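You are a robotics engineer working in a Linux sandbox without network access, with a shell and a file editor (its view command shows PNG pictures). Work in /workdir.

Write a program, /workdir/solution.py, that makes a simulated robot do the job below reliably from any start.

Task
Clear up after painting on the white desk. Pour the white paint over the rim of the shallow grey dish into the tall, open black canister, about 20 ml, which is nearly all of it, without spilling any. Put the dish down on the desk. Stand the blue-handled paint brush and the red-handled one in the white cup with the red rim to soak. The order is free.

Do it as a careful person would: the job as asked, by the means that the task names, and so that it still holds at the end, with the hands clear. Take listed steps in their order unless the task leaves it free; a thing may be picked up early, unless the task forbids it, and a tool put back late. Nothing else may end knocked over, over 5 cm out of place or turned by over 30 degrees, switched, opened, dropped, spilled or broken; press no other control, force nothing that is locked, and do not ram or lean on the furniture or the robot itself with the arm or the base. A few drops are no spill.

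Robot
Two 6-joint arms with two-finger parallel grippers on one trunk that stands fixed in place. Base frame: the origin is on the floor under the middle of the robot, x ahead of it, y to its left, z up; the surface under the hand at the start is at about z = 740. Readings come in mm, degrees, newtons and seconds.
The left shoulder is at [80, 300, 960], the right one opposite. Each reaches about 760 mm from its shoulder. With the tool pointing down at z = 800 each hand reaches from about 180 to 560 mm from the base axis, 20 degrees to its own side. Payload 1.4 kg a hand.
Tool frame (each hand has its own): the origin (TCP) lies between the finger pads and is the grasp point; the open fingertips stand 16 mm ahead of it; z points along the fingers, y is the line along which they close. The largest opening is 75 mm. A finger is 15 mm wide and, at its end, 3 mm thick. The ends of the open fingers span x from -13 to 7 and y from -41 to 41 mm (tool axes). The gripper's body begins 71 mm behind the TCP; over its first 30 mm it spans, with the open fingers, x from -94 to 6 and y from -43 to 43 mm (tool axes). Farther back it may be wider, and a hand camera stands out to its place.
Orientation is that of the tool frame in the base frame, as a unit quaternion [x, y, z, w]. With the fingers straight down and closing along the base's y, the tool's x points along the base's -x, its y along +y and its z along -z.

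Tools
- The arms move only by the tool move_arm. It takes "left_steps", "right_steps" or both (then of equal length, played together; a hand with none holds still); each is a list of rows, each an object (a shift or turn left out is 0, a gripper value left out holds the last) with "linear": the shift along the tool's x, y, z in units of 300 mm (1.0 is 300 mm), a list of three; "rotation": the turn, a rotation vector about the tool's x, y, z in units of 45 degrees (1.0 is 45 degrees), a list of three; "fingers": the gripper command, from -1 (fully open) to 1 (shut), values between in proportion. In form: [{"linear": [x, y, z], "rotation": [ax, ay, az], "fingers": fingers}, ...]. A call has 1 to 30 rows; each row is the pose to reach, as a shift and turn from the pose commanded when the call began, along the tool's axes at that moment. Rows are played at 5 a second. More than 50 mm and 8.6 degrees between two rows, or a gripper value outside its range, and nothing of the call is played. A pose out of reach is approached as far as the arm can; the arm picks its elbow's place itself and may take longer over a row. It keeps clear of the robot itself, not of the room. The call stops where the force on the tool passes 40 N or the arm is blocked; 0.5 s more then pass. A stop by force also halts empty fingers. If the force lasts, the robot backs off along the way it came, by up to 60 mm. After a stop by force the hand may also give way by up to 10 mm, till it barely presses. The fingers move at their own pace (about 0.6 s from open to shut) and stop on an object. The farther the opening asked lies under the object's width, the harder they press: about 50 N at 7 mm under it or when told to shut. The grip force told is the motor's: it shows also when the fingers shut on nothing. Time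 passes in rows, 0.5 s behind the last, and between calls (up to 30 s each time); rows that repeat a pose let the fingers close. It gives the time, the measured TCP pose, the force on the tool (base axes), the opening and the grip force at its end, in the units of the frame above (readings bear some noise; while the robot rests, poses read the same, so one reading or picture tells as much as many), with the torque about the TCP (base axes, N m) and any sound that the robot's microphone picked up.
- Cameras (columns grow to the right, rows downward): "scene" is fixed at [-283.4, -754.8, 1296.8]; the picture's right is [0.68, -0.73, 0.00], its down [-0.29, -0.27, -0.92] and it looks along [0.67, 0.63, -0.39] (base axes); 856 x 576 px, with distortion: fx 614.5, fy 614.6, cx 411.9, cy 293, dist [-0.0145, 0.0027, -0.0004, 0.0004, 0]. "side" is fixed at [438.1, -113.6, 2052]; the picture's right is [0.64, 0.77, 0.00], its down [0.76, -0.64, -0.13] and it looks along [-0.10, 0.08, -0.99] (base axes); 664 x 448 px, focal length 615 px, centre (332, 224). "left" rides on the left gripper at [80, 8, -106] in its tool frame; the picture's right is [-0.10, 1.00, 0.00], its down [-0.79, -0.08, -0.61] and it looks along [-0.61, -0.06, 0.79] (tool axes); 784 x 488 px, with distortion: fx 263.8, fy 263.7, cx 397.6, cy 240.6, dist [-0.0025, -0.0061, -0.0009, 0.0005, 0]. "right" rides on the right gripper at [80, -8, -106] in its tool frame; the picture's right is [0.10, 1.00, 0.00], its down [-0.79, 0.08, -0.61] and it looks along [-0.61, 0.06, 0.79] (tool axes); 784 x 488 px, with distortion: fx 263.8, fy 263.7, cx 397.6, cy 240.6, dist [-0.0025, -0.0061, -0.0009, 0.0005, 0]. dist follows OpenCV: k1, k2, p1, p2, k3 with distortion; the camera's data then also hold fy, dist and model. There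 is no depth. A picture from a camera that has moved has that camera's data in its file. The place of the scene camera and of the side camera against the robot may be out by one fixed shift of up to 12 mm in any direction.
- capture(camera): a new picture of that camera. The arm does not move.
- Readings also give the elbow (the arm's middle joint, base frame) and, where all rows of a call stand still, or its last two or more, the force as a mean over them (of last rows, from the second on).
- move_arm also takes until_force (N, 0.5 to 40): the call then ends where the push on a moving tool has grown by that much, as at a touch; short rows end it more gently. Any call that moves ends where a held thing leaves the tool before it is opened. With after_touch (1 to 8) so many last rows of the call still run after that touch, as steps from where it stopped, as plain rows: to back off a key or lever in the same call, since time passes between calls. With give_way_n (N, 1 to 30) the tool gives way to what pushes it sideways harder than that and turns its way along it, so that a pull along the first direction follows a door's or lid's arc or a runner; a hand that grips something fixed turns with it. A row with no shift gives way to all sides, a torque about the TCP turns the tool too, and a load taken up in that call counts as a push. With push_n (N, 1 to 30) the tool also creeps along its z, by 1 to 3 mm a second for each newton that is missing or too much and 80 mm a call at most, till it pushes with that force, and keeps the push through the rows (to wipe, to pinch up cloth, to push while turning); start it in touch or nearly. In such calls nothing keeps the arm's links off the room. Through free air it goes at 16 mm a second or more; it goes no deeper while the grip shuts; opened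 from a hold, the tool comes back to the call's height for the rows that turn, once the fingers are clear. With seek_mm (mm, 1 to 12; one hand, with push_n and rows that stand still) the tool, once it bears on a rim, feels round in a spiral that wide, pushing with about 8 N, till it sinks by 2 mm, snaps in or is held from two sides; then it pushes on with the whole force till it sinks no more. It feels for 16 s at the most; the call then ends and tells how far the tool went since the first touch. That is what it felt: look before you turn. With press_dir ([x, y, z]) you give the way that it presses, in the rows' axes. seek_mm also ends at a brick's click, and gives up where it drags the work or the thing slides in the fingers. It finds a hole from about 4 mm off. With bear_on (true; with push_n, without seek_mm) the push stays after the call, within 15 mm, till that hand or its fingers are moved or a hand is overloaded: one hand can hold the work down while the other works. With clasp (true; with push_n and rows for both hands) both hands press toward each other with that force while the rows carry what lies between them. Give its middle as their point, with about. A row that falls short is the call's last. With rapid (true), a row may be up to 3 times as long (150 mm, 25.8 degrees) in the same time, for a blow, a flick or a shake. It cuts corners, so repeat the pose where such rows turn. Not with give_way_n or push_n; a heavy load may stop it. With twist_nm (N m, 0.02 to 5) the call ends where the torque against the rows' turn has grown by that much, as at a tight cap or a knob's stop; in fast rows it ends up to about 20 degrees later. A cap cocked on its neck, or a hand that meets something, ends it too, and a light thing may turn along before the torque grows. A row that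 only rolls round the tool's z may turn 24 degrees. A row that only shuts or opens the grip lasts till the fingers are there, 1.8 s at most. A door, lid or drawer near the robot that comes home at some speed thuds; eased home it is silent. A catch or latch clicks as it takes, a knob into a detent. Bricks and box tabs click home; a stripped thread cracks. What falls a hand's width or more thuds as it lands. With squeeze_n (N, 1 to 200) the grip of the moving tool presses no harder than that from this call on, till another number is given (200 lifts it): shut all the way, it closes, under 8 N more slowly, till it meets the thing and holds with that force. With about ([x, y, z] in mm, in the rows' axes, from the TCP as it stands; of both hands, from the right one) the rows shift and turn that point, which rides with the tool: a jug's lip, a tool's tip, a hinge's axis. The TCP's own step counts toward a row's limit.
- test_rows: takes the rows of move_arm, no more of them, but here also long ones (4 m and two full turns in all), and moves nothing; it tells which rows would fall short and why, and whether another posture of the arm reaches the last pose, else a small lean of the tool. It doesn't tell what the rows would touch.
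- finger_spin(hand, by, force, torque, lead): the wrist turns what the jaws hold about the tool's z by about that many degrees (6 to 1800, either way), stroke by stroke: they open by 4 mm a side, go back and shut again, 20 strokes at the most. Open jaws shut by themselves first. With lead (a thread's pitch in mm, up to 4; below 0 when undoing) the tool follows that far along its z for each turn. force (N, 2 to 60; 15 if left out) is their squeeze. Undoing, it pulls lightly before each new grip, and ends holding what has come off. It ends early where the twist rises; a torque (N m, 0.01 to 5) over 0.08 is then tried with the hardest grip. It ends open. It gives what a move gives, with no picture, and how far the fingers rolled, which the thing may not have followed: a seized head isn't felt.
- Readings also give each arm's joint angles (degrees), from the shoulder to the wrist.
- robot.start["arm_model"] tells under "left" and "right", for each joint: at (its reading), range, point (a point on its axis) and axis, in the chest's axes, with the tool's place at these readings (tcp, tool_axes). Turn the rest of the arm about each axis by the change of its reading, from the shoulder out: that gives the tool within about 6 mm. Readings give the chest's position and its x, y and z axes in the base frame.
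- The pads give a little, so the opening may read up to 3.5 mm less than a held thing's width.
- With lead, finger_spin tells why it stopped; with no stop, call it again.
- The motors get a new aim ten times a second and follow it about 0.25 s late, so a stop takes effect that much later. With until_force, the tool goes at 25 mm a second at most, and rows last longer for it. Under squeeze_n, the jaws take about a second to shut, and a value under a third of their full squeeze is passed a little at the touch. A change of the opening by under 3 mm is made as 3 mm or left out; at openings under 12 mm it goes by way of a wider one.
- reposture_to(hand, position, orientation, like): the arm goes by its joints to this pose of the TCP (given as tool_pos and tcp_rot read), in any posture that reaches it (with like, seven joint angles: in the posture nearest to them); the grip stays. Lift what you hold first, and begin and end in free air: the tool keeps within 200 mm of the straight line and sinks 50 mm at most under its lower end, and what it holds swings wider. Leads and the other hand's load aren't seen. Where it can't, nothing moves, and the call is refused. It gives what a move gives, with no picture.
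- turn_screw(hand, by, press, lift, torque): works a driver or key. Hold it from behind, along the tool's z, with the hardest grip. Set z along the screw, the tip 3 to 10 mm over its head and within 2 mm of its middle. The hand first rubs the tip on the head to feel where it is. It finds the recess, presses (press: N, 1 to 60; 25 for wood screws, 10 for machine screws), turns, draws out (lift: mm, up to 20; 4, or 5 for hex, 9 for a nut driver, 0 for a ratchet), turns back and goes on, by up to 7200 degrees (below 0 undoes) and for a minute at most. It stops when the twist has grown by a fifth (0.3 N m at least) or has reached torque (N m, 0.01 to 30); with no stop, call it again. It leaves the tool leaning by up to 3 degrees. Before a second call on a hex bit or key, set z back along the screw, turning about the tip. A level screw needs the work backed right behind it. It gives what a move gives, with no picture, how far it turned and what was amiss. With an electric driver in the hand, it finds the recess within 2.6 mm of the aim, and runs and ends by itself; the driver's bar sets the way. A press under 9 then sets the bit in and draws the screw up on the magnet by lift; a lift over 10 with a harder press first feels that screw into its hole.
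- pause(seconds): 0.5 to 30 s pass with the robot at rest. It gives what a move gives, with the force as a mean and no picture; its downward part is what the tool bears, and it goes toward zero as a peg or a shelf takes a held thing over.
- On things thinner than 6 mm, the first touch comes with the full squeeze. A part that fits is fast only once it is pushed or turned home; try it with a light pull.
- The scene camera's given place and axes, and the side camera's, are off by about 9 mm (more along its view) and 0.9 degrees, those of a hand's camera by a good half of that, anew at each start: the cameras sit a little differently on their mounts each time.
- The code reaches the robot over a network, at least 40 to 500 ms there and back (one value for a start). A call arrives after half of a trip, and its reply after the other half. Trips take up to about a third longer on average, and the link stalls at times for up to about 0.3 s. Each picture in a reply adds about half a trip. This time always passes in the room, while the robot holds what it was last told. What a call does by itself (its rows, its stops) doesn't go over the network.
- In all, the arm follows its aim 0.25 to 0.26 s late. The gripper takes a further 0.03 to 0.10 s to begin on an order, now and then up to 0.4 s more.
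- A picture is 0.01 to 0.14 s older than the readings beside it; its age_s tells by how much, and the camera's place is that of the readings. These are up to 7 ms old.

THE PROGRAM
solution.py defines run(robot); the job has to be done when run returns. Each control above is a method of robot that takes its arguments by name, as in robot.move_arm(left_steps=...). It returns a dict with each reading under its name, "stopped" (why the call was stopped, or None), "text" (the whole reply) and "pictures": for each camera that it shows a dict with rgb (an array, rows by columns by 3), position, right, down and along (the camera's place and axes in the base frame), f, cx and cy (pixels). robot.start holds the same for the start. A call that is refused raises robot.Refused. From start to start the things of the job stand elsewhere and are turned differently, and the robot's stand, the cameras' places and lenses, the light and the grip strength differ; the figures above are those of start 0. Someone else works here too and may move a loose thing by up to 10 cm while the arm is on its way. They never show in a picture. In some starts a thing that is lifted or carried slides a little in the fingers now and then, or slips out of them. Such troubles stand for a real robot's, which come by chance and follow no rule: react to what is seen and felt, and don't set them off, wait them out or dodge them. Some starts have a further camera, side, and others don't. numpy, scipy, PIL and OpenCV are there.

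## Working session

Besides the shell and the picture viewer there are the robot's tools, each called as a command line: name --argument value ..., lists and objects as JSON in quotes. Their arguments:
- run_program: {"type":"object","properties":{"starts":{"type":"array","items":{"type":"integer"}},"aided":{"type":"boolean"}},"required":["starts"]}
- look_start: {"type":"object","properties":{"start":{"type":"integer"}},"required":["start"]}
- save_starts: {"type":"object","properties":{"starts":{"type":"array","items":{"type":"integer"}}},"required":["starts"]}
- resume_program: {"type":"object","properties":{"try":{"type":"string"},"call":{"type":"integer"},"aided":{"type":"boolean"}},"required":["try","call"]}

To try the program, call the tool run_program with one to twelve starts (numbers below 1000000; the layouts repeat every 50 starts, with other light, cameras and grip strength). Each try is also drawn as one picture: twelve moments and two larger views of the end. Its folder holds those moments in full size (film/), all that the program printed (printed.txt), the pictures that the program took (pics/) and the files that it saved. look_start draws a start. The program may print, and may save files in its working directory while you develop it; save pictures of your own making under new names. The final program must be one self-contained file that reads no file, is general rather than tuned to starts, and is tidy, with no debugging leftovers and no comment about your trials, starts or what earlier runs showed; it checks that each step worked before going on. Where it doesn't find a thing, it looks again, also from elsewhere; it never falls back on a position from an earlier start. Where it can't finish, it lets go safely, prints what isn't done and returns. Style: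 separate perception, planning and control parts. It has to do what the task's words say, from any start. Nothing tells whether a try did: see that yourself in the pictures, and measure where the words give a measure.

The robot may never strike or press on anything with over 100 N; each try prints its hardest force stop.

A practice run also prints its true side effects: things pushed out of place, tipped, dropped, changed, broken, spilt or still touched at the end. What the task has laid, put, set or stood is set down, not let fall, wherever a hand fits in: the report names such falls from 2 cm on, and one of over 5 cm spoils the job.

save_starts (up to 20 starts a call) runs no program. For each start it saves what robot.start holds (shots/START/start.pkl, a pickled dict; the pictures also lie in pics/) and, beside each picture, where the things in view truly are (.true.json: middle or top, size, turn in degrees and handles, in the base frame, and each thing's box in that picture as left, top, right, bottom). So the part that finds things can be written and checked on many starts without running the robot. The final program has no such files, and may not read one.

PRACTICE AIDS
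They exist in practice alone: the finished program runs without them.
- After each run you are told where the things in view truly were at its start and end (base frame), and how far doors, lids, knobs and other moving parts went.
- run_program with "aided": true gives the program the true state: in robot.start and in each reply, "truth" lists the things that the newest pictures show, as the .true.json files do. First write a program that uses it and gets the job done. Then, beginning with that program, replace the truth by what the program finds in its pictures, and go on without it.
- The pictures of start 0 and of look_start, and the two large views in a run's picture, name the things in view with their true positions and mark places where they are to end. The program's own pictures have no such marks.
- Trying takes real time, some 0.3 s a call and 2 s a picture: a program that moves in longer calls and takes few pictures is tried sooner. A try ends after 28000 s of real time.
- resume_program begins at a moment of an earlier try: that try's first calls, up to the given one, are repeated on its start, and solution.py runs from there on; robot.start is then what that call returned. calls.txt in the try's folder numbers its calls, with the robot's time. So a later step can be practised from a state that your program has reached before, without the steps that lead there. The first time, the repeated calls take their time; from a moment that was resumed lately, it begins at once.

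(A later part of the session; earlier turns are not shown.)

run_program --starts '[8,9,10,11,12,13,15,16,17,18]'

```text
start 8: the program ran to its end; ended at 312 s after 170 calls; force stops 0; side effects: none; picture: runs/014_start8/film.png
truly, at the start (base frame, mm): mixing dish middle [489.0, 18.0, 748.0], turned -27.0 degrees; canister middle [654.0, 222.0, 820.0], turned -162.0 degrees; white hobby desk top [510.0, 0.0, 740.0], turned -180.0 degrees; paint brush middle [451.0, -219.0, 743.0], turned 180.0 degrees; rinsing cup middle [623.0, 60.0, 783.0], turned -21.0 degrees; paint brush middle [531.0, -239.0, 743.0], turned -180.0 degrees; canister lid middle [430.0, 270.0, 751.0], turned -180.0 degrees; paper sheet middle [450.0, 458.0, 862.0], its own corners [[631.0, 475.0, 862.0], [374.0, 623.0, 861.0], [269.0, 441.0, 859.0], [526.0, 294.0, 851.0]], 100% lying open; shoe box lid middle [504.0, 474.0, 861.0], turned to -0.0 degrees (shut 0.0, open 125.0); shoe box middle [504.0, 474.0, 799.0], turned -180.0 degrees; bag clip middle [587.0, -390.0, 749.0], turned 165.0 degrees; bag clip jaw middle [585.0, -402.0, 749.0], turned to -0.0 degrees (shut 0.0, open 32.0); soda bottle middle [545.0, -515.0, 852.0], turned -165.0 degrees; lid middle [545.0, -515.0, 959.0], turned -165.0 degrees; glue cap middle [656.0, -150.0, 928.0], turned -162.0 degrees; paper note middle [664.0, -337.0, 741.0], its own corners [[707.0, -292.0, 740.0], [608.0, -309.0, 740.0], [621.0, -383.0, 740.0], [720.0, -365.0, 740.0]], 100% lying open
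truly, at the end (base frame, mm): mixing dish middle [491.0, 19.0, 748.0], turned -34.0 degrees; canister middle [654.0, 222.0, 820.0], turned -162.0 degrees; white hobby desk top [510.0, 0.0, 740.0], turned -180.0 degrees; paint brush middle [638.0, 79.0, 817.0], turned 151.0 degrees; rinsing cup middle [623.0, 60.0, 783.0], turned -21.0 degrees; paint brush middle [631.0, 84.0, 818.0], turned 131.0 degrees; paper sheet middle [450.0, 458.0, 862.0], its own corners [[631.0, 475.0, 862.0], [374.0, 623.0, 861.0], [269.0, 441.0, 859.0], [526.0, 294.0, 851.0]], 100% lying open; shoe box lid middle [504.0, 474.0, 861.0], turned to -0.0 degrees (shut 0.0, open 125.0); lid middle [545.0, -515.0, 959.0], turned -165.0 degrees; canister lid middle [430.0, 270.0, 751.0], turned -180.0 degrees; shoe box middle [504.0, 474.0, 799.0], turned -180.0 degrees; soda bottle middle [545.0, -515.0, 852.0], turned -165.0 degrees; bag clip jaw middle [585.0, -402.0, 749.0], turned to -0.0 degrees (shut 0.0, open 32.0); bag clip middle [587.0, -390.0, 749.0], turned 165.0 degrees; glue cap middle [656.0, -150.0, 928.0], turned -162.0 degrees; glue bottle middle [656.0, -150.0, 826.0], turned -162.0 degrees
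truly, parts that move: shoe box lid turns from 0 (shut) to 125 (open) degrees: -0 at the start, -0 to -0 on the way, -0 at the end; bag clip jaw turns from 0 (shut) to 32 (open) degrees: -0 at the start, -0 to -0 on the way, -0 at the end; printer nozzle heat knob turns from 0 (shut) to 280 (open) degrees: 0 at the start, 0 to 0 on the way, 0 at the end
calls 170 t 311.4 cpu 26

start 9: the program ran to its end; ended at 334 s after 170 calls; force stops 0; side effects: none; picture: runs/014_start9/film.png
truly, at the start (base frame, mm): mixing dish middle [464.0, -3.0, 748.0], turned -78.0 degrees; canister middle [631.0, 210.0, 820.0], turned 145.0 degrees; white hobby desk top [560.0, 0.0, 740.0], turned -180.0 degrees; paint brush middle [501.0, -219.0, 743.0], turned 180.0 degrees; rinsing cup middle [681.0, -53.0, 783.0], turned -94.0 degrees; paint brush middle [581.0, -239.0, 743.0], turned -180.0 degrees; canister lid middle [480.0, 270.0, 751.0], turned -180.0 degrees; paper sheet middle [500.0, 458.0, 862.0], its own corners [[681.0, 475.0, 862.0], [424.0, 623.0, 861.0], [319.0, 441.0, 859.0], [576.0, 294.0, 851.0]], 100% lying open; shoe box lid middle [554.0, 474.0, 861.0], turned to -0.0 degrees (shut 0.0, open 125.0); shoe box middle [554.0, 474.0, 799.0], turned -180.0 degrees; bag clip middle [637.0, -390.0, 749.0], turned 165.0 degrees; bag clip jaw middle [635.0, -402.0, 749.0], turned to -0.0 degrees (shut 0.0, open 32.0); soda bottle middle [595.0, -515.0, 852.0], turned -165.0 degrees; lid middle [595.0, -515.0, 959.0], turned -165.0 degrees; glue cap middle [706.0, -150.0, 928.0], turned -162.0 degrees; paper note middle [714.0, -337.0, 741.0], its own corners [[757.0, -292.0, 740.0], [658.0, -309.0, 740.0], [671.0, -383.0, 740.0], [770.0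, -365.0, 740.0]], 100% lying open
truly, at the end (base frame, mm): mixing dish middle [465.0, -2.0, 748.0], turned -87.0 degrees; canister middle [631.0, 210.0, 820.0], turned 145.0 degrees; white hobby desk top [560.0, 0.0, 740.0], turned -180.0 degrees; paint brush middle [684.0, -29.0, 817.0], turned 155.0 degrees; rinsing cup middle [681.0, -53.0, 783.0], turned -94.0 degrees; paint brush middle [676.0, -28.0, 818.0], turned 154.0 degrees; paper sheet middle [500.0, 458.0, 862.0], its own corners [[681.0, 475.0, 862.0], [424.0, 623.0, 861.0], [319.0, 441.0, 859.0], [576.0, 294.0, 851.0]], 100% lying open; shoe box lid middle [554.0, 474.0, 861.0], turned to -0.0 degrees (shut 0.0, open 125.0); canister lid middle [480.0, 270.0, 751.0], turned -180.0 degrees; lid middle [595.0, -515.0, 959.0], turned -165.0 degrees; shoe box middle [554.0, 474.0, 799.0], turned -180.0 degrees; soda bottle middle [595.0, -515.0, 852.0], turned -165.0 degrees; bag clip jaw middle [635.0, -402.0, 749.0], turned to -0.0 degrees (shut 0.0, open 32.0); bag clip middle [637.0, -390.0, 749.0], turned 165.0 degrees; glue cap middle [706.0, -150.0, 928.0], turned -162.0 degrees
truly, parts that move: shoe box lid turns from 0 (shut) to 125 (open) degrees: -0 at the start, -0 to -0 on the way, -0 at the end; bag clip jaw turns from 0 (shut) to 32 (open) degrees: -0 at the start, -0 to -0 on the way, -0 at the end; printer nozzle heat knob turns from 0 (shut) to 280 (open) degrees: 0 at the start, 0 to 0 on the way, 0 at the end; printer power switch turns from 0 (shut) to 44 (open) degrees: -0 at the start, -0 to -0 on the way, -0 at the end
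calls 170 t 334.2 cpu 26

start 10: the program ran to its end; ended at 802 s after 389 calls; force stops 0; side effects: none; picture: runs/014_start10/film.png
truly, at the start (base frame, mm): mixing dish middle [407.0, 19.0, 748.0], turned 155.0 degrees; canister middle [581.0, 245.0, 820.0], turned -161.0 degrees; white hobby desk top [510.0, 50.0, 740.0], turned -180.0 degrees; paint brush middle [451.0, -169.0, 743.0], turned 180.0 degrees; rinsing cup middle [592.0, 121.0, 783.0], turned 142.0 degrees; paint brush middle [531.0, -189.0, 743.0], turned -180.0 degrees; canister lid middle [430.0, 320.0, 751.0], turned -180.0 degrees; paper sheet middle [450.0, 508.0, 862.0], its own corners [[631.0, 525.0, 862.0], [374.0, 673.0, 861.0], [269.0, 491.0, 859.0], [526.0, 344.0, 851.0]], 100% lying open; soda bottle middle [545.0, -465.0, 852.0], turned -165.0 degrees; lid middle [545.0, -465.0, 959.0], turned -165.0 degrees; bag clip middle [587.0, -340.0, 749.0], turned 165.0 degrees; bag clip jaw middle [585.0, -352.0, 749.0], turned to -0.0 degrees (shut 0.0, open 32.0); shoe box lid middle [504.0, 524.0, 861.0], turned to -0.0 degrees (shut 0.0, open 125.0); shoe box middle [504.0, 524.0, 799.0], turned -180.0 degrees; paper note middle [664.0, -287.0, 741.0], its own corners [[707.0, -242.0, 740.0], [608.0, -259.0, 740.0], [621.0, -333.0, 740.0], [720.0, -315.0, 740.0]], 100% lying open; model tower middle [670.0, -400.0, 759.0], turned -180.0 degrees
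truly, at the end (base frame, mm): mixing dish middle [407.0, 19.0, 748.0], turned 155.0 degrees; canister middle [581.0, 245.0, 820.0], turned -161.0 degrees; white hobby desk top [510.0, 50.0, 740.0], turned -180.0 degrees; paint brush middle [634.0, 216.0, 743.0], turned 28.0 degrees; rinsing cup middle [592.0, 121.0, 783.0], turned 143.0 degrees; paint brush middle [635.0, 164.0, 744.0], turned -78.0 degrees; lid middle [545.0, -465.0, 959.0], turned -165.0 degrees; paper sheet middle [450.0, 508.0, 862.0], its own corners [[631.0, 525.0, 862.0], [374.0, 673.0, 861.0], [269.0, 491.0, 859.0], [526.0, 344.0, 851.0]], 100% lying open; canister lid middle [430.0, 320.0, 751.0], turned -180.0 degrees; shoe box lid middle [504.0, 524.0, 861.0], turned to -0.0 degrees (shut 0.0, open 125.0); soda bottle middle [545.0, -465.0, 852.0], turned -165.0 degrees; shoe box middle [504.0, 524.0, 799.0], turned -180.0 degrees; bag clip jaw middle [585.0, -352.0, 749.0], turned to -0.0 degrees (shut 0.0, open 32.0); bag clip middle [587.0, -340.0, 749.0], turned 165.0 degrees; glue cap middle [656.0, -100.0, 928.0], turned -162.0 degrees; printer nozzle heat knob middle [628.0, -535.0, 791.0], turned to 0.0 degrees (shut 0.0, open 280.0)
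truly, parts that move: bag clip jaw turns from 0 (shut) to 32 (open) degrees: -0 at the start, -0 to -0 on the way, -0 at the end; shoe box lid turns from 0 (shut) to 125 (open) degrees: -0 at the start, -0 to -0 on the way, -0 at the end; printer nozzle heat knob turns from 0 (shut) to 280 (open) degrees: 0 at the start, 0 to 0 on the way, 0 at the end; printer power switch turns from 0 (shut) to 44 (open) degrees: -0 at the start, -0 to -0 on the way, -0 at the end
[46] pouring the paint and putting the dish down: the dish isn't where it was
[65] pouring the paint and putting the dish down: the dish isn't where it was
[84] pouring the paint and putting the dish down: the dish isn't where it was
[103] pouring the paint and putting the dish down: the dish isn't where it was
[122] pouring the paint and putting the dish down: the dish isn't where it was
[124] Not done: pouring the paint and putting the dish down (the dish isn't where it was).
[145] standing the blue brush in the cup: the blue brush isn't held as it should be
[174] standing the blue brush in the cup: the blue brush isn't to be found
[201] standing the blue brush in the cup: the blue brush isn't to be found
[228] standing the blue brush in the cup: the blue brush isn't to be found
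[255] standing the blue brush in the cup: the blue brush isn't to be found
[256] Not done: standing the blue brush in the cup (the blue brush isn't to be found).
[277] standing the red brush in the cup: the red brush isn't held as it should be
[306] standing the red brush in the cup: the red brush isn't to be found
[333] standing the red brush in the cup: the red brush isn't to be found
[360] standing the red brush in the cup: the red brush isn't to be found
[387] standing the red brush in the cup: the red brush isn't to be found
[388] Not done: standing the red brush in the cup (the red brush isn't to be found).
calls 389 t 802.0 cpu 65

start 11: the program ran to its end; ended at 282 s after 158 calls; force stops 0; side effects: none; picture: runs/014_start11/film.png
truly, at the start (base frame, mm): mixing dish middle [465.0, 150.0, 748.0], turned -148.0 degrees; canister middle [642.0, 270.0, 820.0], turned -51.0 degrees; white hobby desk top [510.0, 50.0, 740.0], turned -180.0 degrees; paint brush middle [451.0, -169.0, 743.0], turned 180.0 degrees; rinsing cup middle [608.0, 29.0, 783.0], turned -8.0 degrees; paint brush middle [531.0, -189.0, 743.0], turned -180.0 degrees; canister lid middle [430.0, 320.0, 751.0], turned -180.0 degrees; paper sheet middle [450.0, 508.0, 862.0], its own corners [[631.0, 525.0, 862.0], [374.0, 673.0, 861.0], [269.0, 491.0, 859.0], [526.0, 344.0, 851.0]], 100% lying open; soda bottle middle [545.0, -465.0, 852.0], turned -165.0 degrees; lid middle [545.0, -465.0, 959.0], turned -165.0 degrees; bag clip middle [587.0, -340.0, 749.0], turned 165.0 degrees; bag clip jaw middle [585.0, -352.0, 749.0], turned to -0.0 degrees (shut 0.0, open 32.0); shoe box lid middle [504.0, 524.0, 861.0], turned to -0.0 degrees (shut 0.0, open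 125.0); shoe box middle [504.0, 524.0, 799.0], turned -180.0 degrees; paper note middle [664.0, -287.0, 741.0], its own corners [[707.0, -242.0, 740.0], [608.0, -259.0, 740.0], [621.0, -333.0, 740.0], [720.0, -315.0, 740.0]], 100% lying open; model tower middle [670.0, -400.0, 759.0], turned -180.0 degrees
truly, at the end (base frame, mm): mixing dish middle [463.0, 150.0, 748.0], turned -154.0 degrees; canister middle [642.0, 270.0, 820.0], turned -51.0 degrees; white hobby desk top [510.0, 50.0, 740.0], turned -180.0 degrees; paint brush middle [627.0, 45.0, 817.0], turned 176.0 degrees; rinsing cup middle [608.0, 29.0, 783.0], turned -8.0 degrees; paint brush middle [636.0, 26.0, 821.0], turned -175.0 degrees; lid middle [545.0, -465.0, 959.0], turned -165.0 degrees; paper sheet middle [450.0, 508.0, 862.0], its own corners [[631.0, 525.0, 862.0], [374.0, 673.0, 861.0], [269.0, 491.0, 859.0], [526.0, 344.0, 851.0]], 100% lying open; canister lid middle [430.0, 320.0, 751.0], turned -180.0 degrees; shoe box lid middle [504.0, 524.0, 861.0], turned to -0.0 degrees (shut 0.0, open 125.0); soda bottle middle [545.0, -465.0, 852.0], turned -165.0 degrees; shoe box middle [504.0, 524.0, 799.0], turned -180.0 degrees; bag clip jaw middle [585.0, -352.0, 749.0], turned to -0.0 degrees (shut 0.0, open 32.0); bag clip middle [587.0, -340.0, 749.0], turned 165.0 degrees; glue cap middle [656.0, -100.0, 928.0], turned -162.0 degrees; printer nozzle heat knob middle [628.0, -535.0, 791.0], turned to 0.0 degrees (shut 0.0, open 280.0)
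truly, parts that move: bag clip jaw turns from 0 (shut) to 32 (open) degrees: -0 at the start, -0 to -0 on the way, -0 at the end; shoe box lid turns from 0 (shut) to 125 (open) degrees: -0 at the start, -0 to -0 on the way, -0 at the end; printer nozzle heat knob turns from 0 (shut) to 280 (open) degrees: 0 at the start, 0 to 0 on the way, 0 at the end; printer power switch turns from 0 (shut) to 44 (open) degrees: -0 at the start, -0 to -0 on the way, -0 at the end
calls 158 t 281.7 cpu 27

start 12: the program crashed; ended at 242 s after 122 calls; force stops 0; side effects: none; picture: runs/014_start12/film.png
truly, at the start (base frame, mm): mixing dish middle [491.0, 10.0, 748.0], turned 93.0 degrees; canister middle [545.0, 193.0, 820.0], turned 94.0 degrees; white hobby desk top [510.0, -50.0, 740.0], turned -180.0 degrees; paint brush middle [451.0, -269.0, 743.0], turned 180.0 degrees; rinsing cup middle [612.0, 59.0, 783.0], turned 78.0 degrees; paint brush middle [531.0, -289.0, 743.0], turned -180.0 degrees; paper sheet middle [450.0, 408.0, 862.0], its own corners [[631.0, 425.0, 862.0], [374.0, 573.0, 861.0], [269.0, 391.0, 859.0], [526.0, 244.0, 851.0]], 100% lying open; canister lid middle [430.0, 220.0, 751.0], turned -180.0 degrees; shoe box lid middle [504.0, 424.0, 861.0], turned to -0.0 degrees (shut 0.0, open 125.0); shoe box middle [504.0, 424.0, 799.0], turned -180.0 degrees; bag clip middle [587.0, -440.0, 749.0], turned 165.0 degrees; bag clip jaw middle [585.0, -452.0, 749.0], turned to -0.0 degrees (shut 0.0, open 32.0); glue cap middle [656.0, -200.0, 928.0], turned -162.0 degrees; glue bottle middle [656.0, -200.0, 826.0], turned -162.0 degrees; soda bottle middle [545.0, -565.0, 852.0], turned -165.0 degrees; lid middle [545.0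, -565.0, 959.0], turned -165.0 degrees
truly, at the end (base frame, mm): mixing dish middle [497.0, 11.0, 748.0], turned 99.0 degrees; canister middle [545.0, 193.0, 820.0], turned 94.0 degrees; white hobby desk top [510.0, -50.0, 740.0], turned -180.0 degrees; paint brush middle [451.0, -269.0, 743.0], turned 180.0 degrees; rinsing cup middle [612.0, 59.0, 783.0], turned 78.0 degrees; paint brush middle [531.0, -289.0, 743.0], turned -180.0 degrees; canister lid middle [430.0, 220.0, 751.0], turned -180.0 degrees; glue bottle middle [656.0, -200.0, 826.0], turned -162.0 degrees; glue cap middle [656.0, -200.0, 928.0], turned -162.0 degrees; lid middle [545.0, -565.0, 959.0], turned -165.0 degrees; soda bottle middle [545.0, -565.0, 852.0], turned -165.0 degrees; bag clip middle [587.0, -440.0, 749.0], turned 165.0 degrees; bag clip jaw middle [585.0, -452.0, 749.0], turned to -0.0 degrees (shut 0.0, open 32.0); paint brush middle [855.0, -101.0, 747.0], turned 179.0 degrees; paper note middle [664.0, -387.0, 741.0], its own corners [[707.0, -342.0, 740.0], [608.0, -359.0, 740.0], [621.0, -433.0, 740.0], [720.0, -415.0, 740.0]], 100% lying open; paint brush middle [859.0, 119.0, 747.0], turned -179.0 degrees
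truly, parts that move: shoe box lid turns from 0 (shut) to 125 (open) degrees: -0 at the start, -0 to -0 on the way, -0 at the end; bag clip jaw turns from 0 (shut) to 32 (open) degrees: -0 at the start, -0 to -0 on the way, -0 at the end
[41] pouring the paint and putting the dish down: the dish isn't where it was
[118] pouring the paint and putting the dish down: the dish isn't where it was
Traceback (most recent call last):
  File "solution.py", line 1706, in run
    _run(_Recorder(robot)); _print('calls',_S['n'],'t',_S['t'],'cpu',round(_time.process_time()))
    ~~~~^^^^^^^^^^^^^^^^^^
  File "solution.py", line 1638, in run
    trouble = carry_out(step, place)
  File "solution.py", line 1623, in carry_out
    step.attempt()
    ~~~~~~~~~~~~^^
  File "solution.py", line 1402, in attempt
    self.check_standing()
    ~~~~~~~~~~~~~~~~~~~^^
  File "solution.py", line 1509, in check_standing
    self.place.confirm(DISH, self.arm.look())
    ~~~~~~~~~~~~~~~~~~^^^^^^^^^^^^^^^^^^^^^^^
  File "solution.py", line 1359, in confirm
    known = self.room.places[vessel]
            ~~~~~~~~~~~~~~~~^^^^^^^^
KeyError: Vessel(name='dish', foot_radius=46.5, radius=49.3, height=17.0, band=0.0, tint=<function darkness at 0x7efc4ff707c0>, contrast=0.08, tinted=((13, 43, 51),), plain=((13, 0, 34), (13, 56, 64)))

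start 13: the program ran to its end; ended at 332 s after 163 calls; force stops 0; side effects: none; picture: runs/014_start13/film.png
truly, at the start (base frame, mm): mixing dish middle [531.0, -38.0, 748.0], turned -105.0 degrees; canister middle [558.0, 150.0, 820.0], turned -110.0 degrees; white hobby desk top [510.0, 0.0, 740.0], turned -180.0 degrees; paint brush middle [451.0, -219.0, 743.0], turned 180.0 degrees; rinsing cup middle [651.0, 13.0, 783.0], turned 106.0 degrees; paint brush middle [531.0, -239.0, 743.0], turned -180.0 degrees; canister lid middle [430.0, 270.0, 751.0], turned -180.0 degrees; paper sheet middle [450.0, 458.0, 862.0], its own corners [[631.0, 475.0, 862.0], [374.0, 623.0, 861.0], [269.0, 441.0, 859.0], [526.0, 294.0, 851.0]], 100% lying open; shoe box lid middle [504.0, 474.0, 861.0], turned to -0.0 degrees (shut 0.0, open 125.0); shoe box middle [504.0, 474.0, 799.0], turned -180.0 degrees; bag clip middle [587.0, -390.0, 749.0], turned 165.0 degrees; bag clip jaw middle [585.0, -402.0, 749.0], turned to -0.0 degrees (shut 0.0, open 32.0); soda bottle middle [545.0, -515.0, 852.0], turned -165.0 degrees; lid middle [545.0, -515.0, 959.0], turned -165.0 degrees; glue cap middle [656.0, -150.0, 928.0], turned -162.0 degrees; glue bottle middle [656.0, -150.0, 826.0], turned -162.0 degrees
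truly, at the end (base frame, mm): mixing dish middle [529.0, -42.0, 748.0], turned -96.0 degrees; canister middle [558.0, 150.0, 820.0], turned -110.0 degrees; white hobby desk top [510.0, 0.0, 740.0], turned -180.0 degrees; paint brush middle [671.0, 27.0, 817.0], turned 107.0 degrees; rinsing cup middle [651.0, 13.0, 783.0], turned 107.0 degrees; paint brush middle [678.0, 4.0, 821.0], turned 166.0 degrees; paper sheet middle [450.0, 458.0, 862.0], its own corners [[631.0, 475.0, 862.0], [374.0, 623.0, 861.0], [269.0, 441.0, 859.0], [526.0, 294.0, 851.0]], 100% lying open; shoe box lid middle [504.0, 474.0, 861.0], turned to -0.0 degrees (shut 0.0, open 125.0); lid middle [545.0, -515.0, 959.0], turned -165.0 degrees; canister lid middle [430.0, 270.0, 751.0], turned -180.0 degrees; shoe box middle [504.0, 474.0, 799.0], turned -180.0 degrees; soda bottle middle [545.0, -515.0, 852.0], turned -165.0 degrees; bag clip jaw middle [585.0, -402.0, 749.0], turned to -0.0 degrees (shut 0.0, open 32.0); bag clip middle [587.0, -390.0, 749.0], turned 165.0 degrees; glue cap middle [656.0, -150.0, 928.0], turned -162.0 degrees; glue bottle middle [656.0, -150.0, 826.0], turned -162.0 degrees
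truly, parts that move: shoe box lid turns from 0 (shut) to 125 (open) degrees: -0 at the start, -0 to -0 on the way, -0 at the end; bag clip jaw turns from 0 (shut) to 32 (open) degrees: -0 at the start, -0 to -0 on the way, -0 at the end; printer nozzle heat knob turns from 0 (shut) to 280 (open) degrees: 0 at the start, 0 to 0 on the way, 0 at the end
calls 163 t 332.1 cpu 27

start 15: the program ran to its end; ended at 291 s after 164 calls; force stops 0; side effects: none; picture: runs/014_start15/film.png
truly, at the start (base frame, mm): mixing dish middle [462.0, 140.0, 748.0], turned -5.0 degrees; canister middle [627.0, 264.0, 820.0], turned 31.0 degrees; white hobby desk top [510.0, 50.0, 740.0], turned -180.0 degrees; paint brush middle [451.0, -169.0, 743.0], turned 180.0 degrees; rinsing cup middle [583.0, 30.0, 783.0], turned -104.0 degrees; paint brush middle [531.0, -189.0, 743.0], turned -180.0 degrees; canister lid middle [430.0, 320.0, 751.0], turned -180.0 degrees; paper sheet middle [450.0, 508.0, 862.0], its own corners [[631.0, 525.0, 862.0], [374.0, 673.0, 861.0], [269.0, 491.0, 859.0], [526.0, 344.0, 851.0]], 100% lying open; soda bottle middle [545.0, -465.0, 852.0], turned -165.0 degrees; lid middle [545.0, -465.0, 959.0], turned -165.0 degrees; bag clip middle [587.0, -340.0, 749.0], turned 165.0 degrees; bag clip jaw middle [585.0, -352.0, 749.0], turned to -0.0 degrees (shut 0.0, open 32.0); shoe box lid middle [504.0, 524.0, 861.0], turned to -0.0 degrees (shut 0.0, open 125.0); shoe box middle [504.0, 524.0, 799.0], turned -180.0 degrees; paper note middle [664.0, -287.0, 741.0], its own corners [[707.0, -242.0, 740.0], [608.0, -259.0, 740.0], [621.0, -333.0, 740.0], [720.0, -315.0, 740.0]], 100% lying open; model tower middle [670.0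, -400.0, 759.0], turned -180.0 degrees
truly, at the end (base frame, mm): mixing dish middle [460.0, 139.0, 748.0], turned -14.0 degrees; canister middle [627.0, 264.0, 820.0], turned 31.0 degrees; white hobby desk top [510.0, 50.0, 740.0], turned -180.0 degrees; paint brush middle [604.0, 43.0, 817.0], turned -134.0 degrees; rinsing cup middle [583.0, 30.0, 783.0], turned -103.0 degrees; paint brush middle [610.0, 32.0, 820.0], turned 114.0 degrees; lid middle [545.0, -465.0, 959.0], turned -165.0 degrees; paper sheet middle [450.0, 508.0, 862.0], its own corners [[631.0, 525.0, 862.0], [374.0, 673.0, 861.0], [269.0, 491.0, 859.0], [526.0, 344.0, 851.0]], 100% lying open; canister lid middle [430.0, 320.0, 751.0], turned -180.0 degrees; shoe box lid middle [504.0, 524.0, 861.0], turned to -0.0 degrees (shut 0.0, open 125.0); soda bottle middle [545.0, -465.0, 852.0], turned -165.0 degrees; shoe box middle [504.0, 524.0, 799.0], turned -180.0 degrees; bag clip jaw middle [585.0, -352.0, 749.0], turned to -0.0 degrees (shut 0.0, open 32.0); bag clip middle [587.0, -340.0, 749.0], turned 165.0 degrees; glue cap middle [656.0, -100.0, 928.0], turned -162.0 degrees; printer nozzle heat knob middle [628.0, -535.0, 791.0], turned to 0.0 degrees (shut 0.0, open 280.0)
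truly, parts that move: bag clip jaw turns from 0 (shut) to 32 (open) degrees: -0 at the start, -0 to -0 on the way, -0 at the end; shoe box lid turns from 0 (shut) to 125 (open) degrees: -0 at the start, -0 to -0 on the way, -0 at the end; printer nozzle heat knob turns from 0 (shut) to 280 (open) degrees: 0 at the start, 0 to 0 on the way, 0 at the end; printer power switch turns from 0 (shut) to 44 (open) degrees: -0 at the start, -0 to -0 on the way, -0 at the end
calls 164 t 291.0 cpu 27

start 16: the program ran to its end; ended at 293 s after 164 calls; force stops 0; side effects: none; picture: runs/014_start16/film.png
truly, at the start (base frame, mm): mixing dish middle [447.0, 102.0, 748.0], turned 123.0 degrees; canister middle [644.0, 240.0, 820.0], turned -126.0 degrees; white hobby desk top [510.0, 50.0, 740.0], turned -180.0 degrees; paint brush middle [451.0, -169.0, 743.0], turned 180.0 degrees; rinsing cup middle [597.0, 104.0, 783.0], turned 163.0 degrees; paint brush middle [531.0, -189.0, 743.0], turned -180.0 degrees; canister lid middle [430.0, 320.0, 751.0], turned -180.0 degrees; paper sheet middle [450.0, 508.0, 862.0], its own corners [[631.0, 525.0, 862.0], [374.0, 673.0, 861.0], [269.0, 491.0, 859.0], [526.0, 344.0, 851.0]], 100% lying open; soda bottle middle [545.0, -465.0, 852.0], turned -165.0 degrees; lid middle [545.0, -465.0, 959.0], turned -165.0 degrees; bag clip jaw middle [585.0, -352.0, 749.0], turned to -0.0 degrees (shut 0.0, open 32.0); bag clip middle [587.0, -340.0, 749.0], turned 165.0 degrees; shoe box lid middle [504.0, 524.0, 861.0], turned to -0.0 degrees (shut 0.0, open 125.0); shoe box middle [504.0, 524.0, 799.0], turned -180.0 degrees; paper note middle [664.0, -287.0, 741.0], its own corners [[707.0, -242.0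, 740.0], [608.0, -259.0, 740.0], [621.0, -333.0, 740.0], [720.0, -315.0, 740.0]], 100% lying open; model tower middle [670.0, -400.0, 759.0], turned -180.0 degrees
truly, at the end (base frame, mm): mixing dish middle [449.0, 100.0, 748.0], turned 121.0 degrees; canister middle [644.0, 240.0, 820.0], turned -126.0 degrees; white hobby desk top [510.0, 50.0, 740.0], turned -180.0 degrees; paint brush middle [602.0, 128.0, 817.0], turned 141.0 degrees; rinsing cup middle [597.0, 104.0, 783.0], turned 163.0 degrees; paint brush middle [589.0, 131.0, 821.0], turned -166.0 degrees; lid middle [545.0, -465.0, 959.0], turned -165.0 degrees; paper sheet middle [450.0, 508.0, 862.0], its own corners [[631.0, 525.0, 862.0], [374.0, 673.0, 861.0], [269.0, 491.0, 859.0], [526.0, 344.0, 851.0]], 100% lying open; canister lid middle [430.0, 320.0, 751.0], turned -180.0 degrees; shoe box lid middle [504.0, 524.0, 861.0], turned to -0.0 degrees (shut 0.0, open 125.0); soda bottle middle [545.0, -465.0, 852.0], turned -165.0 degrees; shoe box middle [504.0, 524.0, 799.0], turned -180.0 degrees; bag clip jaw middle [585.0, -352.0, 749.0], turned to -0.0 degrees (shut 0.0, open 32.0); bag clip middle [587.0, -340.0, 749.0], turned 165.0 degrees; glue cap middle [656.0, -100.0, 928.0], turned -162.0 degrees; printer nozzle heat knob middle [628.0, -535.0, 791.0], turned to 0.0 degrees (shut 0.0, open 280.0)
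truly, parts that move: bag clip jaw turns from 0 (shut) to 32 (open) degrees: -0 at the start, -0 to -0 on the way, -0 at the end; shoe box lid turns from 0 (shut) to 125 (open) degrees: -0 at the start, -0 to -0 on the way, -0 at the end; printer nozzle heat knob turns from 0 (shut) to 280 (open) degrees: 0 at the start, 0 to 0 on the way, 0 at the end; printer power switch turns from 0 (shut) to 44 (open) degrees: -0 at the start, -0 to -0 on the way, -0 at the end
calls 164 t 292.7 cpu 27

start 17: the program ran to its end; ended at 256 s after 161 calls; force stops 0; side effects: none; picture: runs/014_start17/film.png
truly, at the start (base frame, mm): mixing dish middle [490.0, 104.0, 748.0], turned -16.0 degrees; canister middle [550.0, 230.0, 820.0], turned 180.0 degrees; white hobby desk top [510.0, 0.0, 740.0], turned -180.0 degrees; paint brush middle [451.0, -219.0, 743.0], turned 180.0 degrees; rinsing cup middle [623.0, 91.0, 783.0], turned 165.0 degrees; paint brush middle [531.0, -239.0, 743.0], turned -180.0 degrees; canister lid middle [430.0, 270.0, 751.0], turned -180.0 degrees; paper sheet middle [450.0, 458.0, 862.0], its own corners [[631.0, 475.0, 862.0], [374.0, 623.0, 861.0], [269.0, 441.0, 859.0], [526.0, 294.0, 851.0]], 100% lying open; shoe box lid middle [504.0, 474.0, 861.0], turned to -0.0 degrees (shut 0.0, open 125.0); shoe box middle [504.0, 474.0, 799.0], turned -180.0 degrees; bag clip middle [587.0, -390.0, 749.0], turned 165.0 degrees; bag clip jaw middle [585.0, -402.0, 749.0], turned to -0.0 degrees (shut 0.0, open 32.0); soda bottle middle [545.0, -515.0, 852.0], turned -165.0 degrees; lid middle [545.0, -515.0, 959.0], turned -165.0 degrees; glue cap middle [656.0, -150.0, 928.0], turned -162.0 degrees; paper note middle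 [664.0, -337.0, 741.0], its own corners [[707.0, -292.0, 740.0], [608.0, -309.0, 740.0], [621.0, -383.0, 740.0], [720.0, -365.0, 740.0]], 100% lying open
truly, at the end (base frame, mm): mixing dish middle [492.0, 105.0, 748.0], turned -19.0 degrees; canister middle [550.0, 230.0, 820.0], turned -180.0 degrees; white hobby desk top [510.0, 0.0, 740.0], turned -180.0 degrees; paint brush middle [640.0, 109.0, 817.0], turned -67.0 degrees; rinsing cup middle [623.0, 91.0, 783.0], turned 165.0 degrees; paint brush middle [646.0, 101.0, 818.0], turned -178.0 degrees; paper sheet middle [450.0, 458.0, 862.0], its own corners [[631.0, 475.0, 862.0], [374.0, 623.0, 861.0], [269.0, 441.0, 859.0], [526.0, 294.0, 851.0]], 100% lying open; shoe box lid middle [504.0, 474.0, 861.0], turned to -0.0 degrees (shut 0.0, open 125.0); lid middle [545.0, -515.0, 959.0], turned -165.0 degrees; canister lid middle [430.0, 270.0, 751.0], turned -180.0 degrees; shoe box middle [504.0, 474.0, 799.0], turned -180.0 degrees; soda bottle middle [545.0, -515.0, 852.0], turned -165.0 degrees; bag clip middle [587.0, -390.0, 749.0], turned 165.0 degrees; bag clip jaw middle [585.0, -402.0, 749.0], turned to -0.0 degrees (shut 0.0, open 32.0); glue cap middle [656.0, -150.0, 928.0], turned -162.0 degrees; glue bottle middle [656.0, -150.0, 826.0], turned -162.0 degrees
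truly, parts that move: shoe box lid turns from 0 (shut) to 125 (open) degrees: -0 at the start, -0 to -0 on the way, -0 at the end; bag clip jaw turns from 0 (shut) to 32 (open) degrees: -0 at the start, -0 to -0 on the way, -0 at the end; printer nozzle heat knob turns from 0 (shut) to 280 (open) degrees: 0 at the start, 0 to 0 on the way, 0 at the end; printer power switch turns from 0 (shut) to 44 (open) degrees: -0 at the start, -0 to -0 on the way, -0 at the end
calls 161 t 256.2 cpu 27

start 18: the program ran to its end; ended at 322 s after 182 calls; force stops 0; side effects: none; picture: runs/014_start18/film.png
truly, at the start (base frame, mm): mixing dish middle [409.0, 105.0, 748.0], turned -23.0 degrees; canister middle [656.0, 166.0, 820.0], turned -174.0 degrees; white hobby desk top [510.0, 0.0, 740.0], turned -180.0 degrees; paint brush middle [451.0, -219.0, 743.0], turned 180.0 degrees; rinsing cup middle [606.0, -32.0, 783.0], turned -158.0 degrees; paint brush middle [531.0, -239.0, 743.0], turned -180.0 degrees; canister lid middle [430.0, 270.0, 751.0], turned -180.0 degrees; paper sheet middle [450.0, 458.0, 862.0], its own corners [[631.0, 475.0, 862.0], [374.0, 623.0, 861.0], [269.0, 441.0, 859.0], [526.0, 294.0, 851.0]], 100% lying open; shoe box lid middle [504.0, 474.0, 861.0], turned to -0.0 degrees (shut 0.0, open 125.0); shoe box middle [504.0, 474.0, 799.0], turned -180.0 degrees; bag clip middle [587.0, -390.0, 749.0], turned 165.0 degrees; bag clip jaw middle [585.0, -402.0, 749.0], turned to -0.0 degrees (shut 0.0, open 32.0); soda bottle middle [545.0, -515.0, 852.0], turned -165.0 degrees; lid middle [545.0, -515.0, 959.0], turned -165.0 degrees; glue cap middle [656.0, -150.0, 928.0], turned -162.0 degrees; paper note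 middle [664.0, -337.0, 741.0], its own corners [[707.0, -292.0, 740.0], [608.0, -309.0, 740.0], [621.0, -383.0, 740.0], [720.0, -365.0, 740.0]], 100% lying open
truly, at the end (base frame, mm): mixing dish middle [399.0, 109.0, 748.0], turned -31.0 degrees; canister middle [656.0, 166.0, 820.0], turned -174.0 degrees; white hobby desk top [510.0, 0.0, 740.0], turned -180.0 degrees; paint brush middle [630.0, -24.0, 817.0], turned -103.0 degrees; rinsing cup middle [606.0, -32.0, 783.0], turned -159.0 degrees; paint brush middle [624.0, -12.0, 818.0], turned 149.0 degrees; paper sheet middle [450.0, 458.0, 862.0], its own corners [[631.0, 475.0, 862.0], [374.0, 623.0, 861.0], [269.0, 441.0, 859.0], [526.0, 294.0, 851.0]], 100% lying open; shoe box lid middle [504.0, 474.0, 861.0], turned to -0.0 degrees (shut 0.0, open 125.0); lid middle [545.0, -515.0, 959.0], turned -165.0 degrees; canister lid middle [430.0, 270.0, 751.0], turned -180.0 degrees; shoe box middle [504.0, 474.0, 799.0], turned -180.0 degrees; soda bottle middle [545.0, -515.0, 852.0], turned -165.0 degrees; bag clip middle [587.0, -390.0, 749.0], turned 165.0 degrees; bag clip jaw middle [585.0, -402.0, 749.0], turned to -0.0 degrees (shut 0.0, open 32.0); glue cap middle [656.0, -150.0, 928.0], turned -162.0 degrees; glue bottle middle [656.0, -150.0, 826.0], turned -162.0 degrees
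truly, parts that move: shoe box lid turns from 0 (shut) to 125 (open) degrees: -0 at the start, -0 to -0 on the way, -0 at the end; bag clip jaw turns from 0 (shut) to 32 (open) degrees: -0 at the start, -0 to -0 on the way, -0 at the end; printer nozzle heat knob turns from 0 (shut) to 280 (open) degrees: 0 at the start, 0 to 0 on the way, 0 at the end
[53] pouring the paint and putting the dish down: the left arm was stopped (stopped in row 8 (left hand): the held thing left the tool; the commanded pose is now the measured one)
calls 182 t 321.5 cpu 29
```

```bash
cd /workdir && wc -l src/*.py
```

```text
   11 src/00_head.py
  192 src/10_geometry.py
   96 src/15_things.py
  224 src/20_camera.py
  190 src/30_finders.py
  102 src/35_held.py
  149 src/40_planning.py
   77 src/45_pour_plan.py
  104 src/47_brush_plan.py
   96 src/60_control.py
  401 src/70_job.py
 1642 total
```

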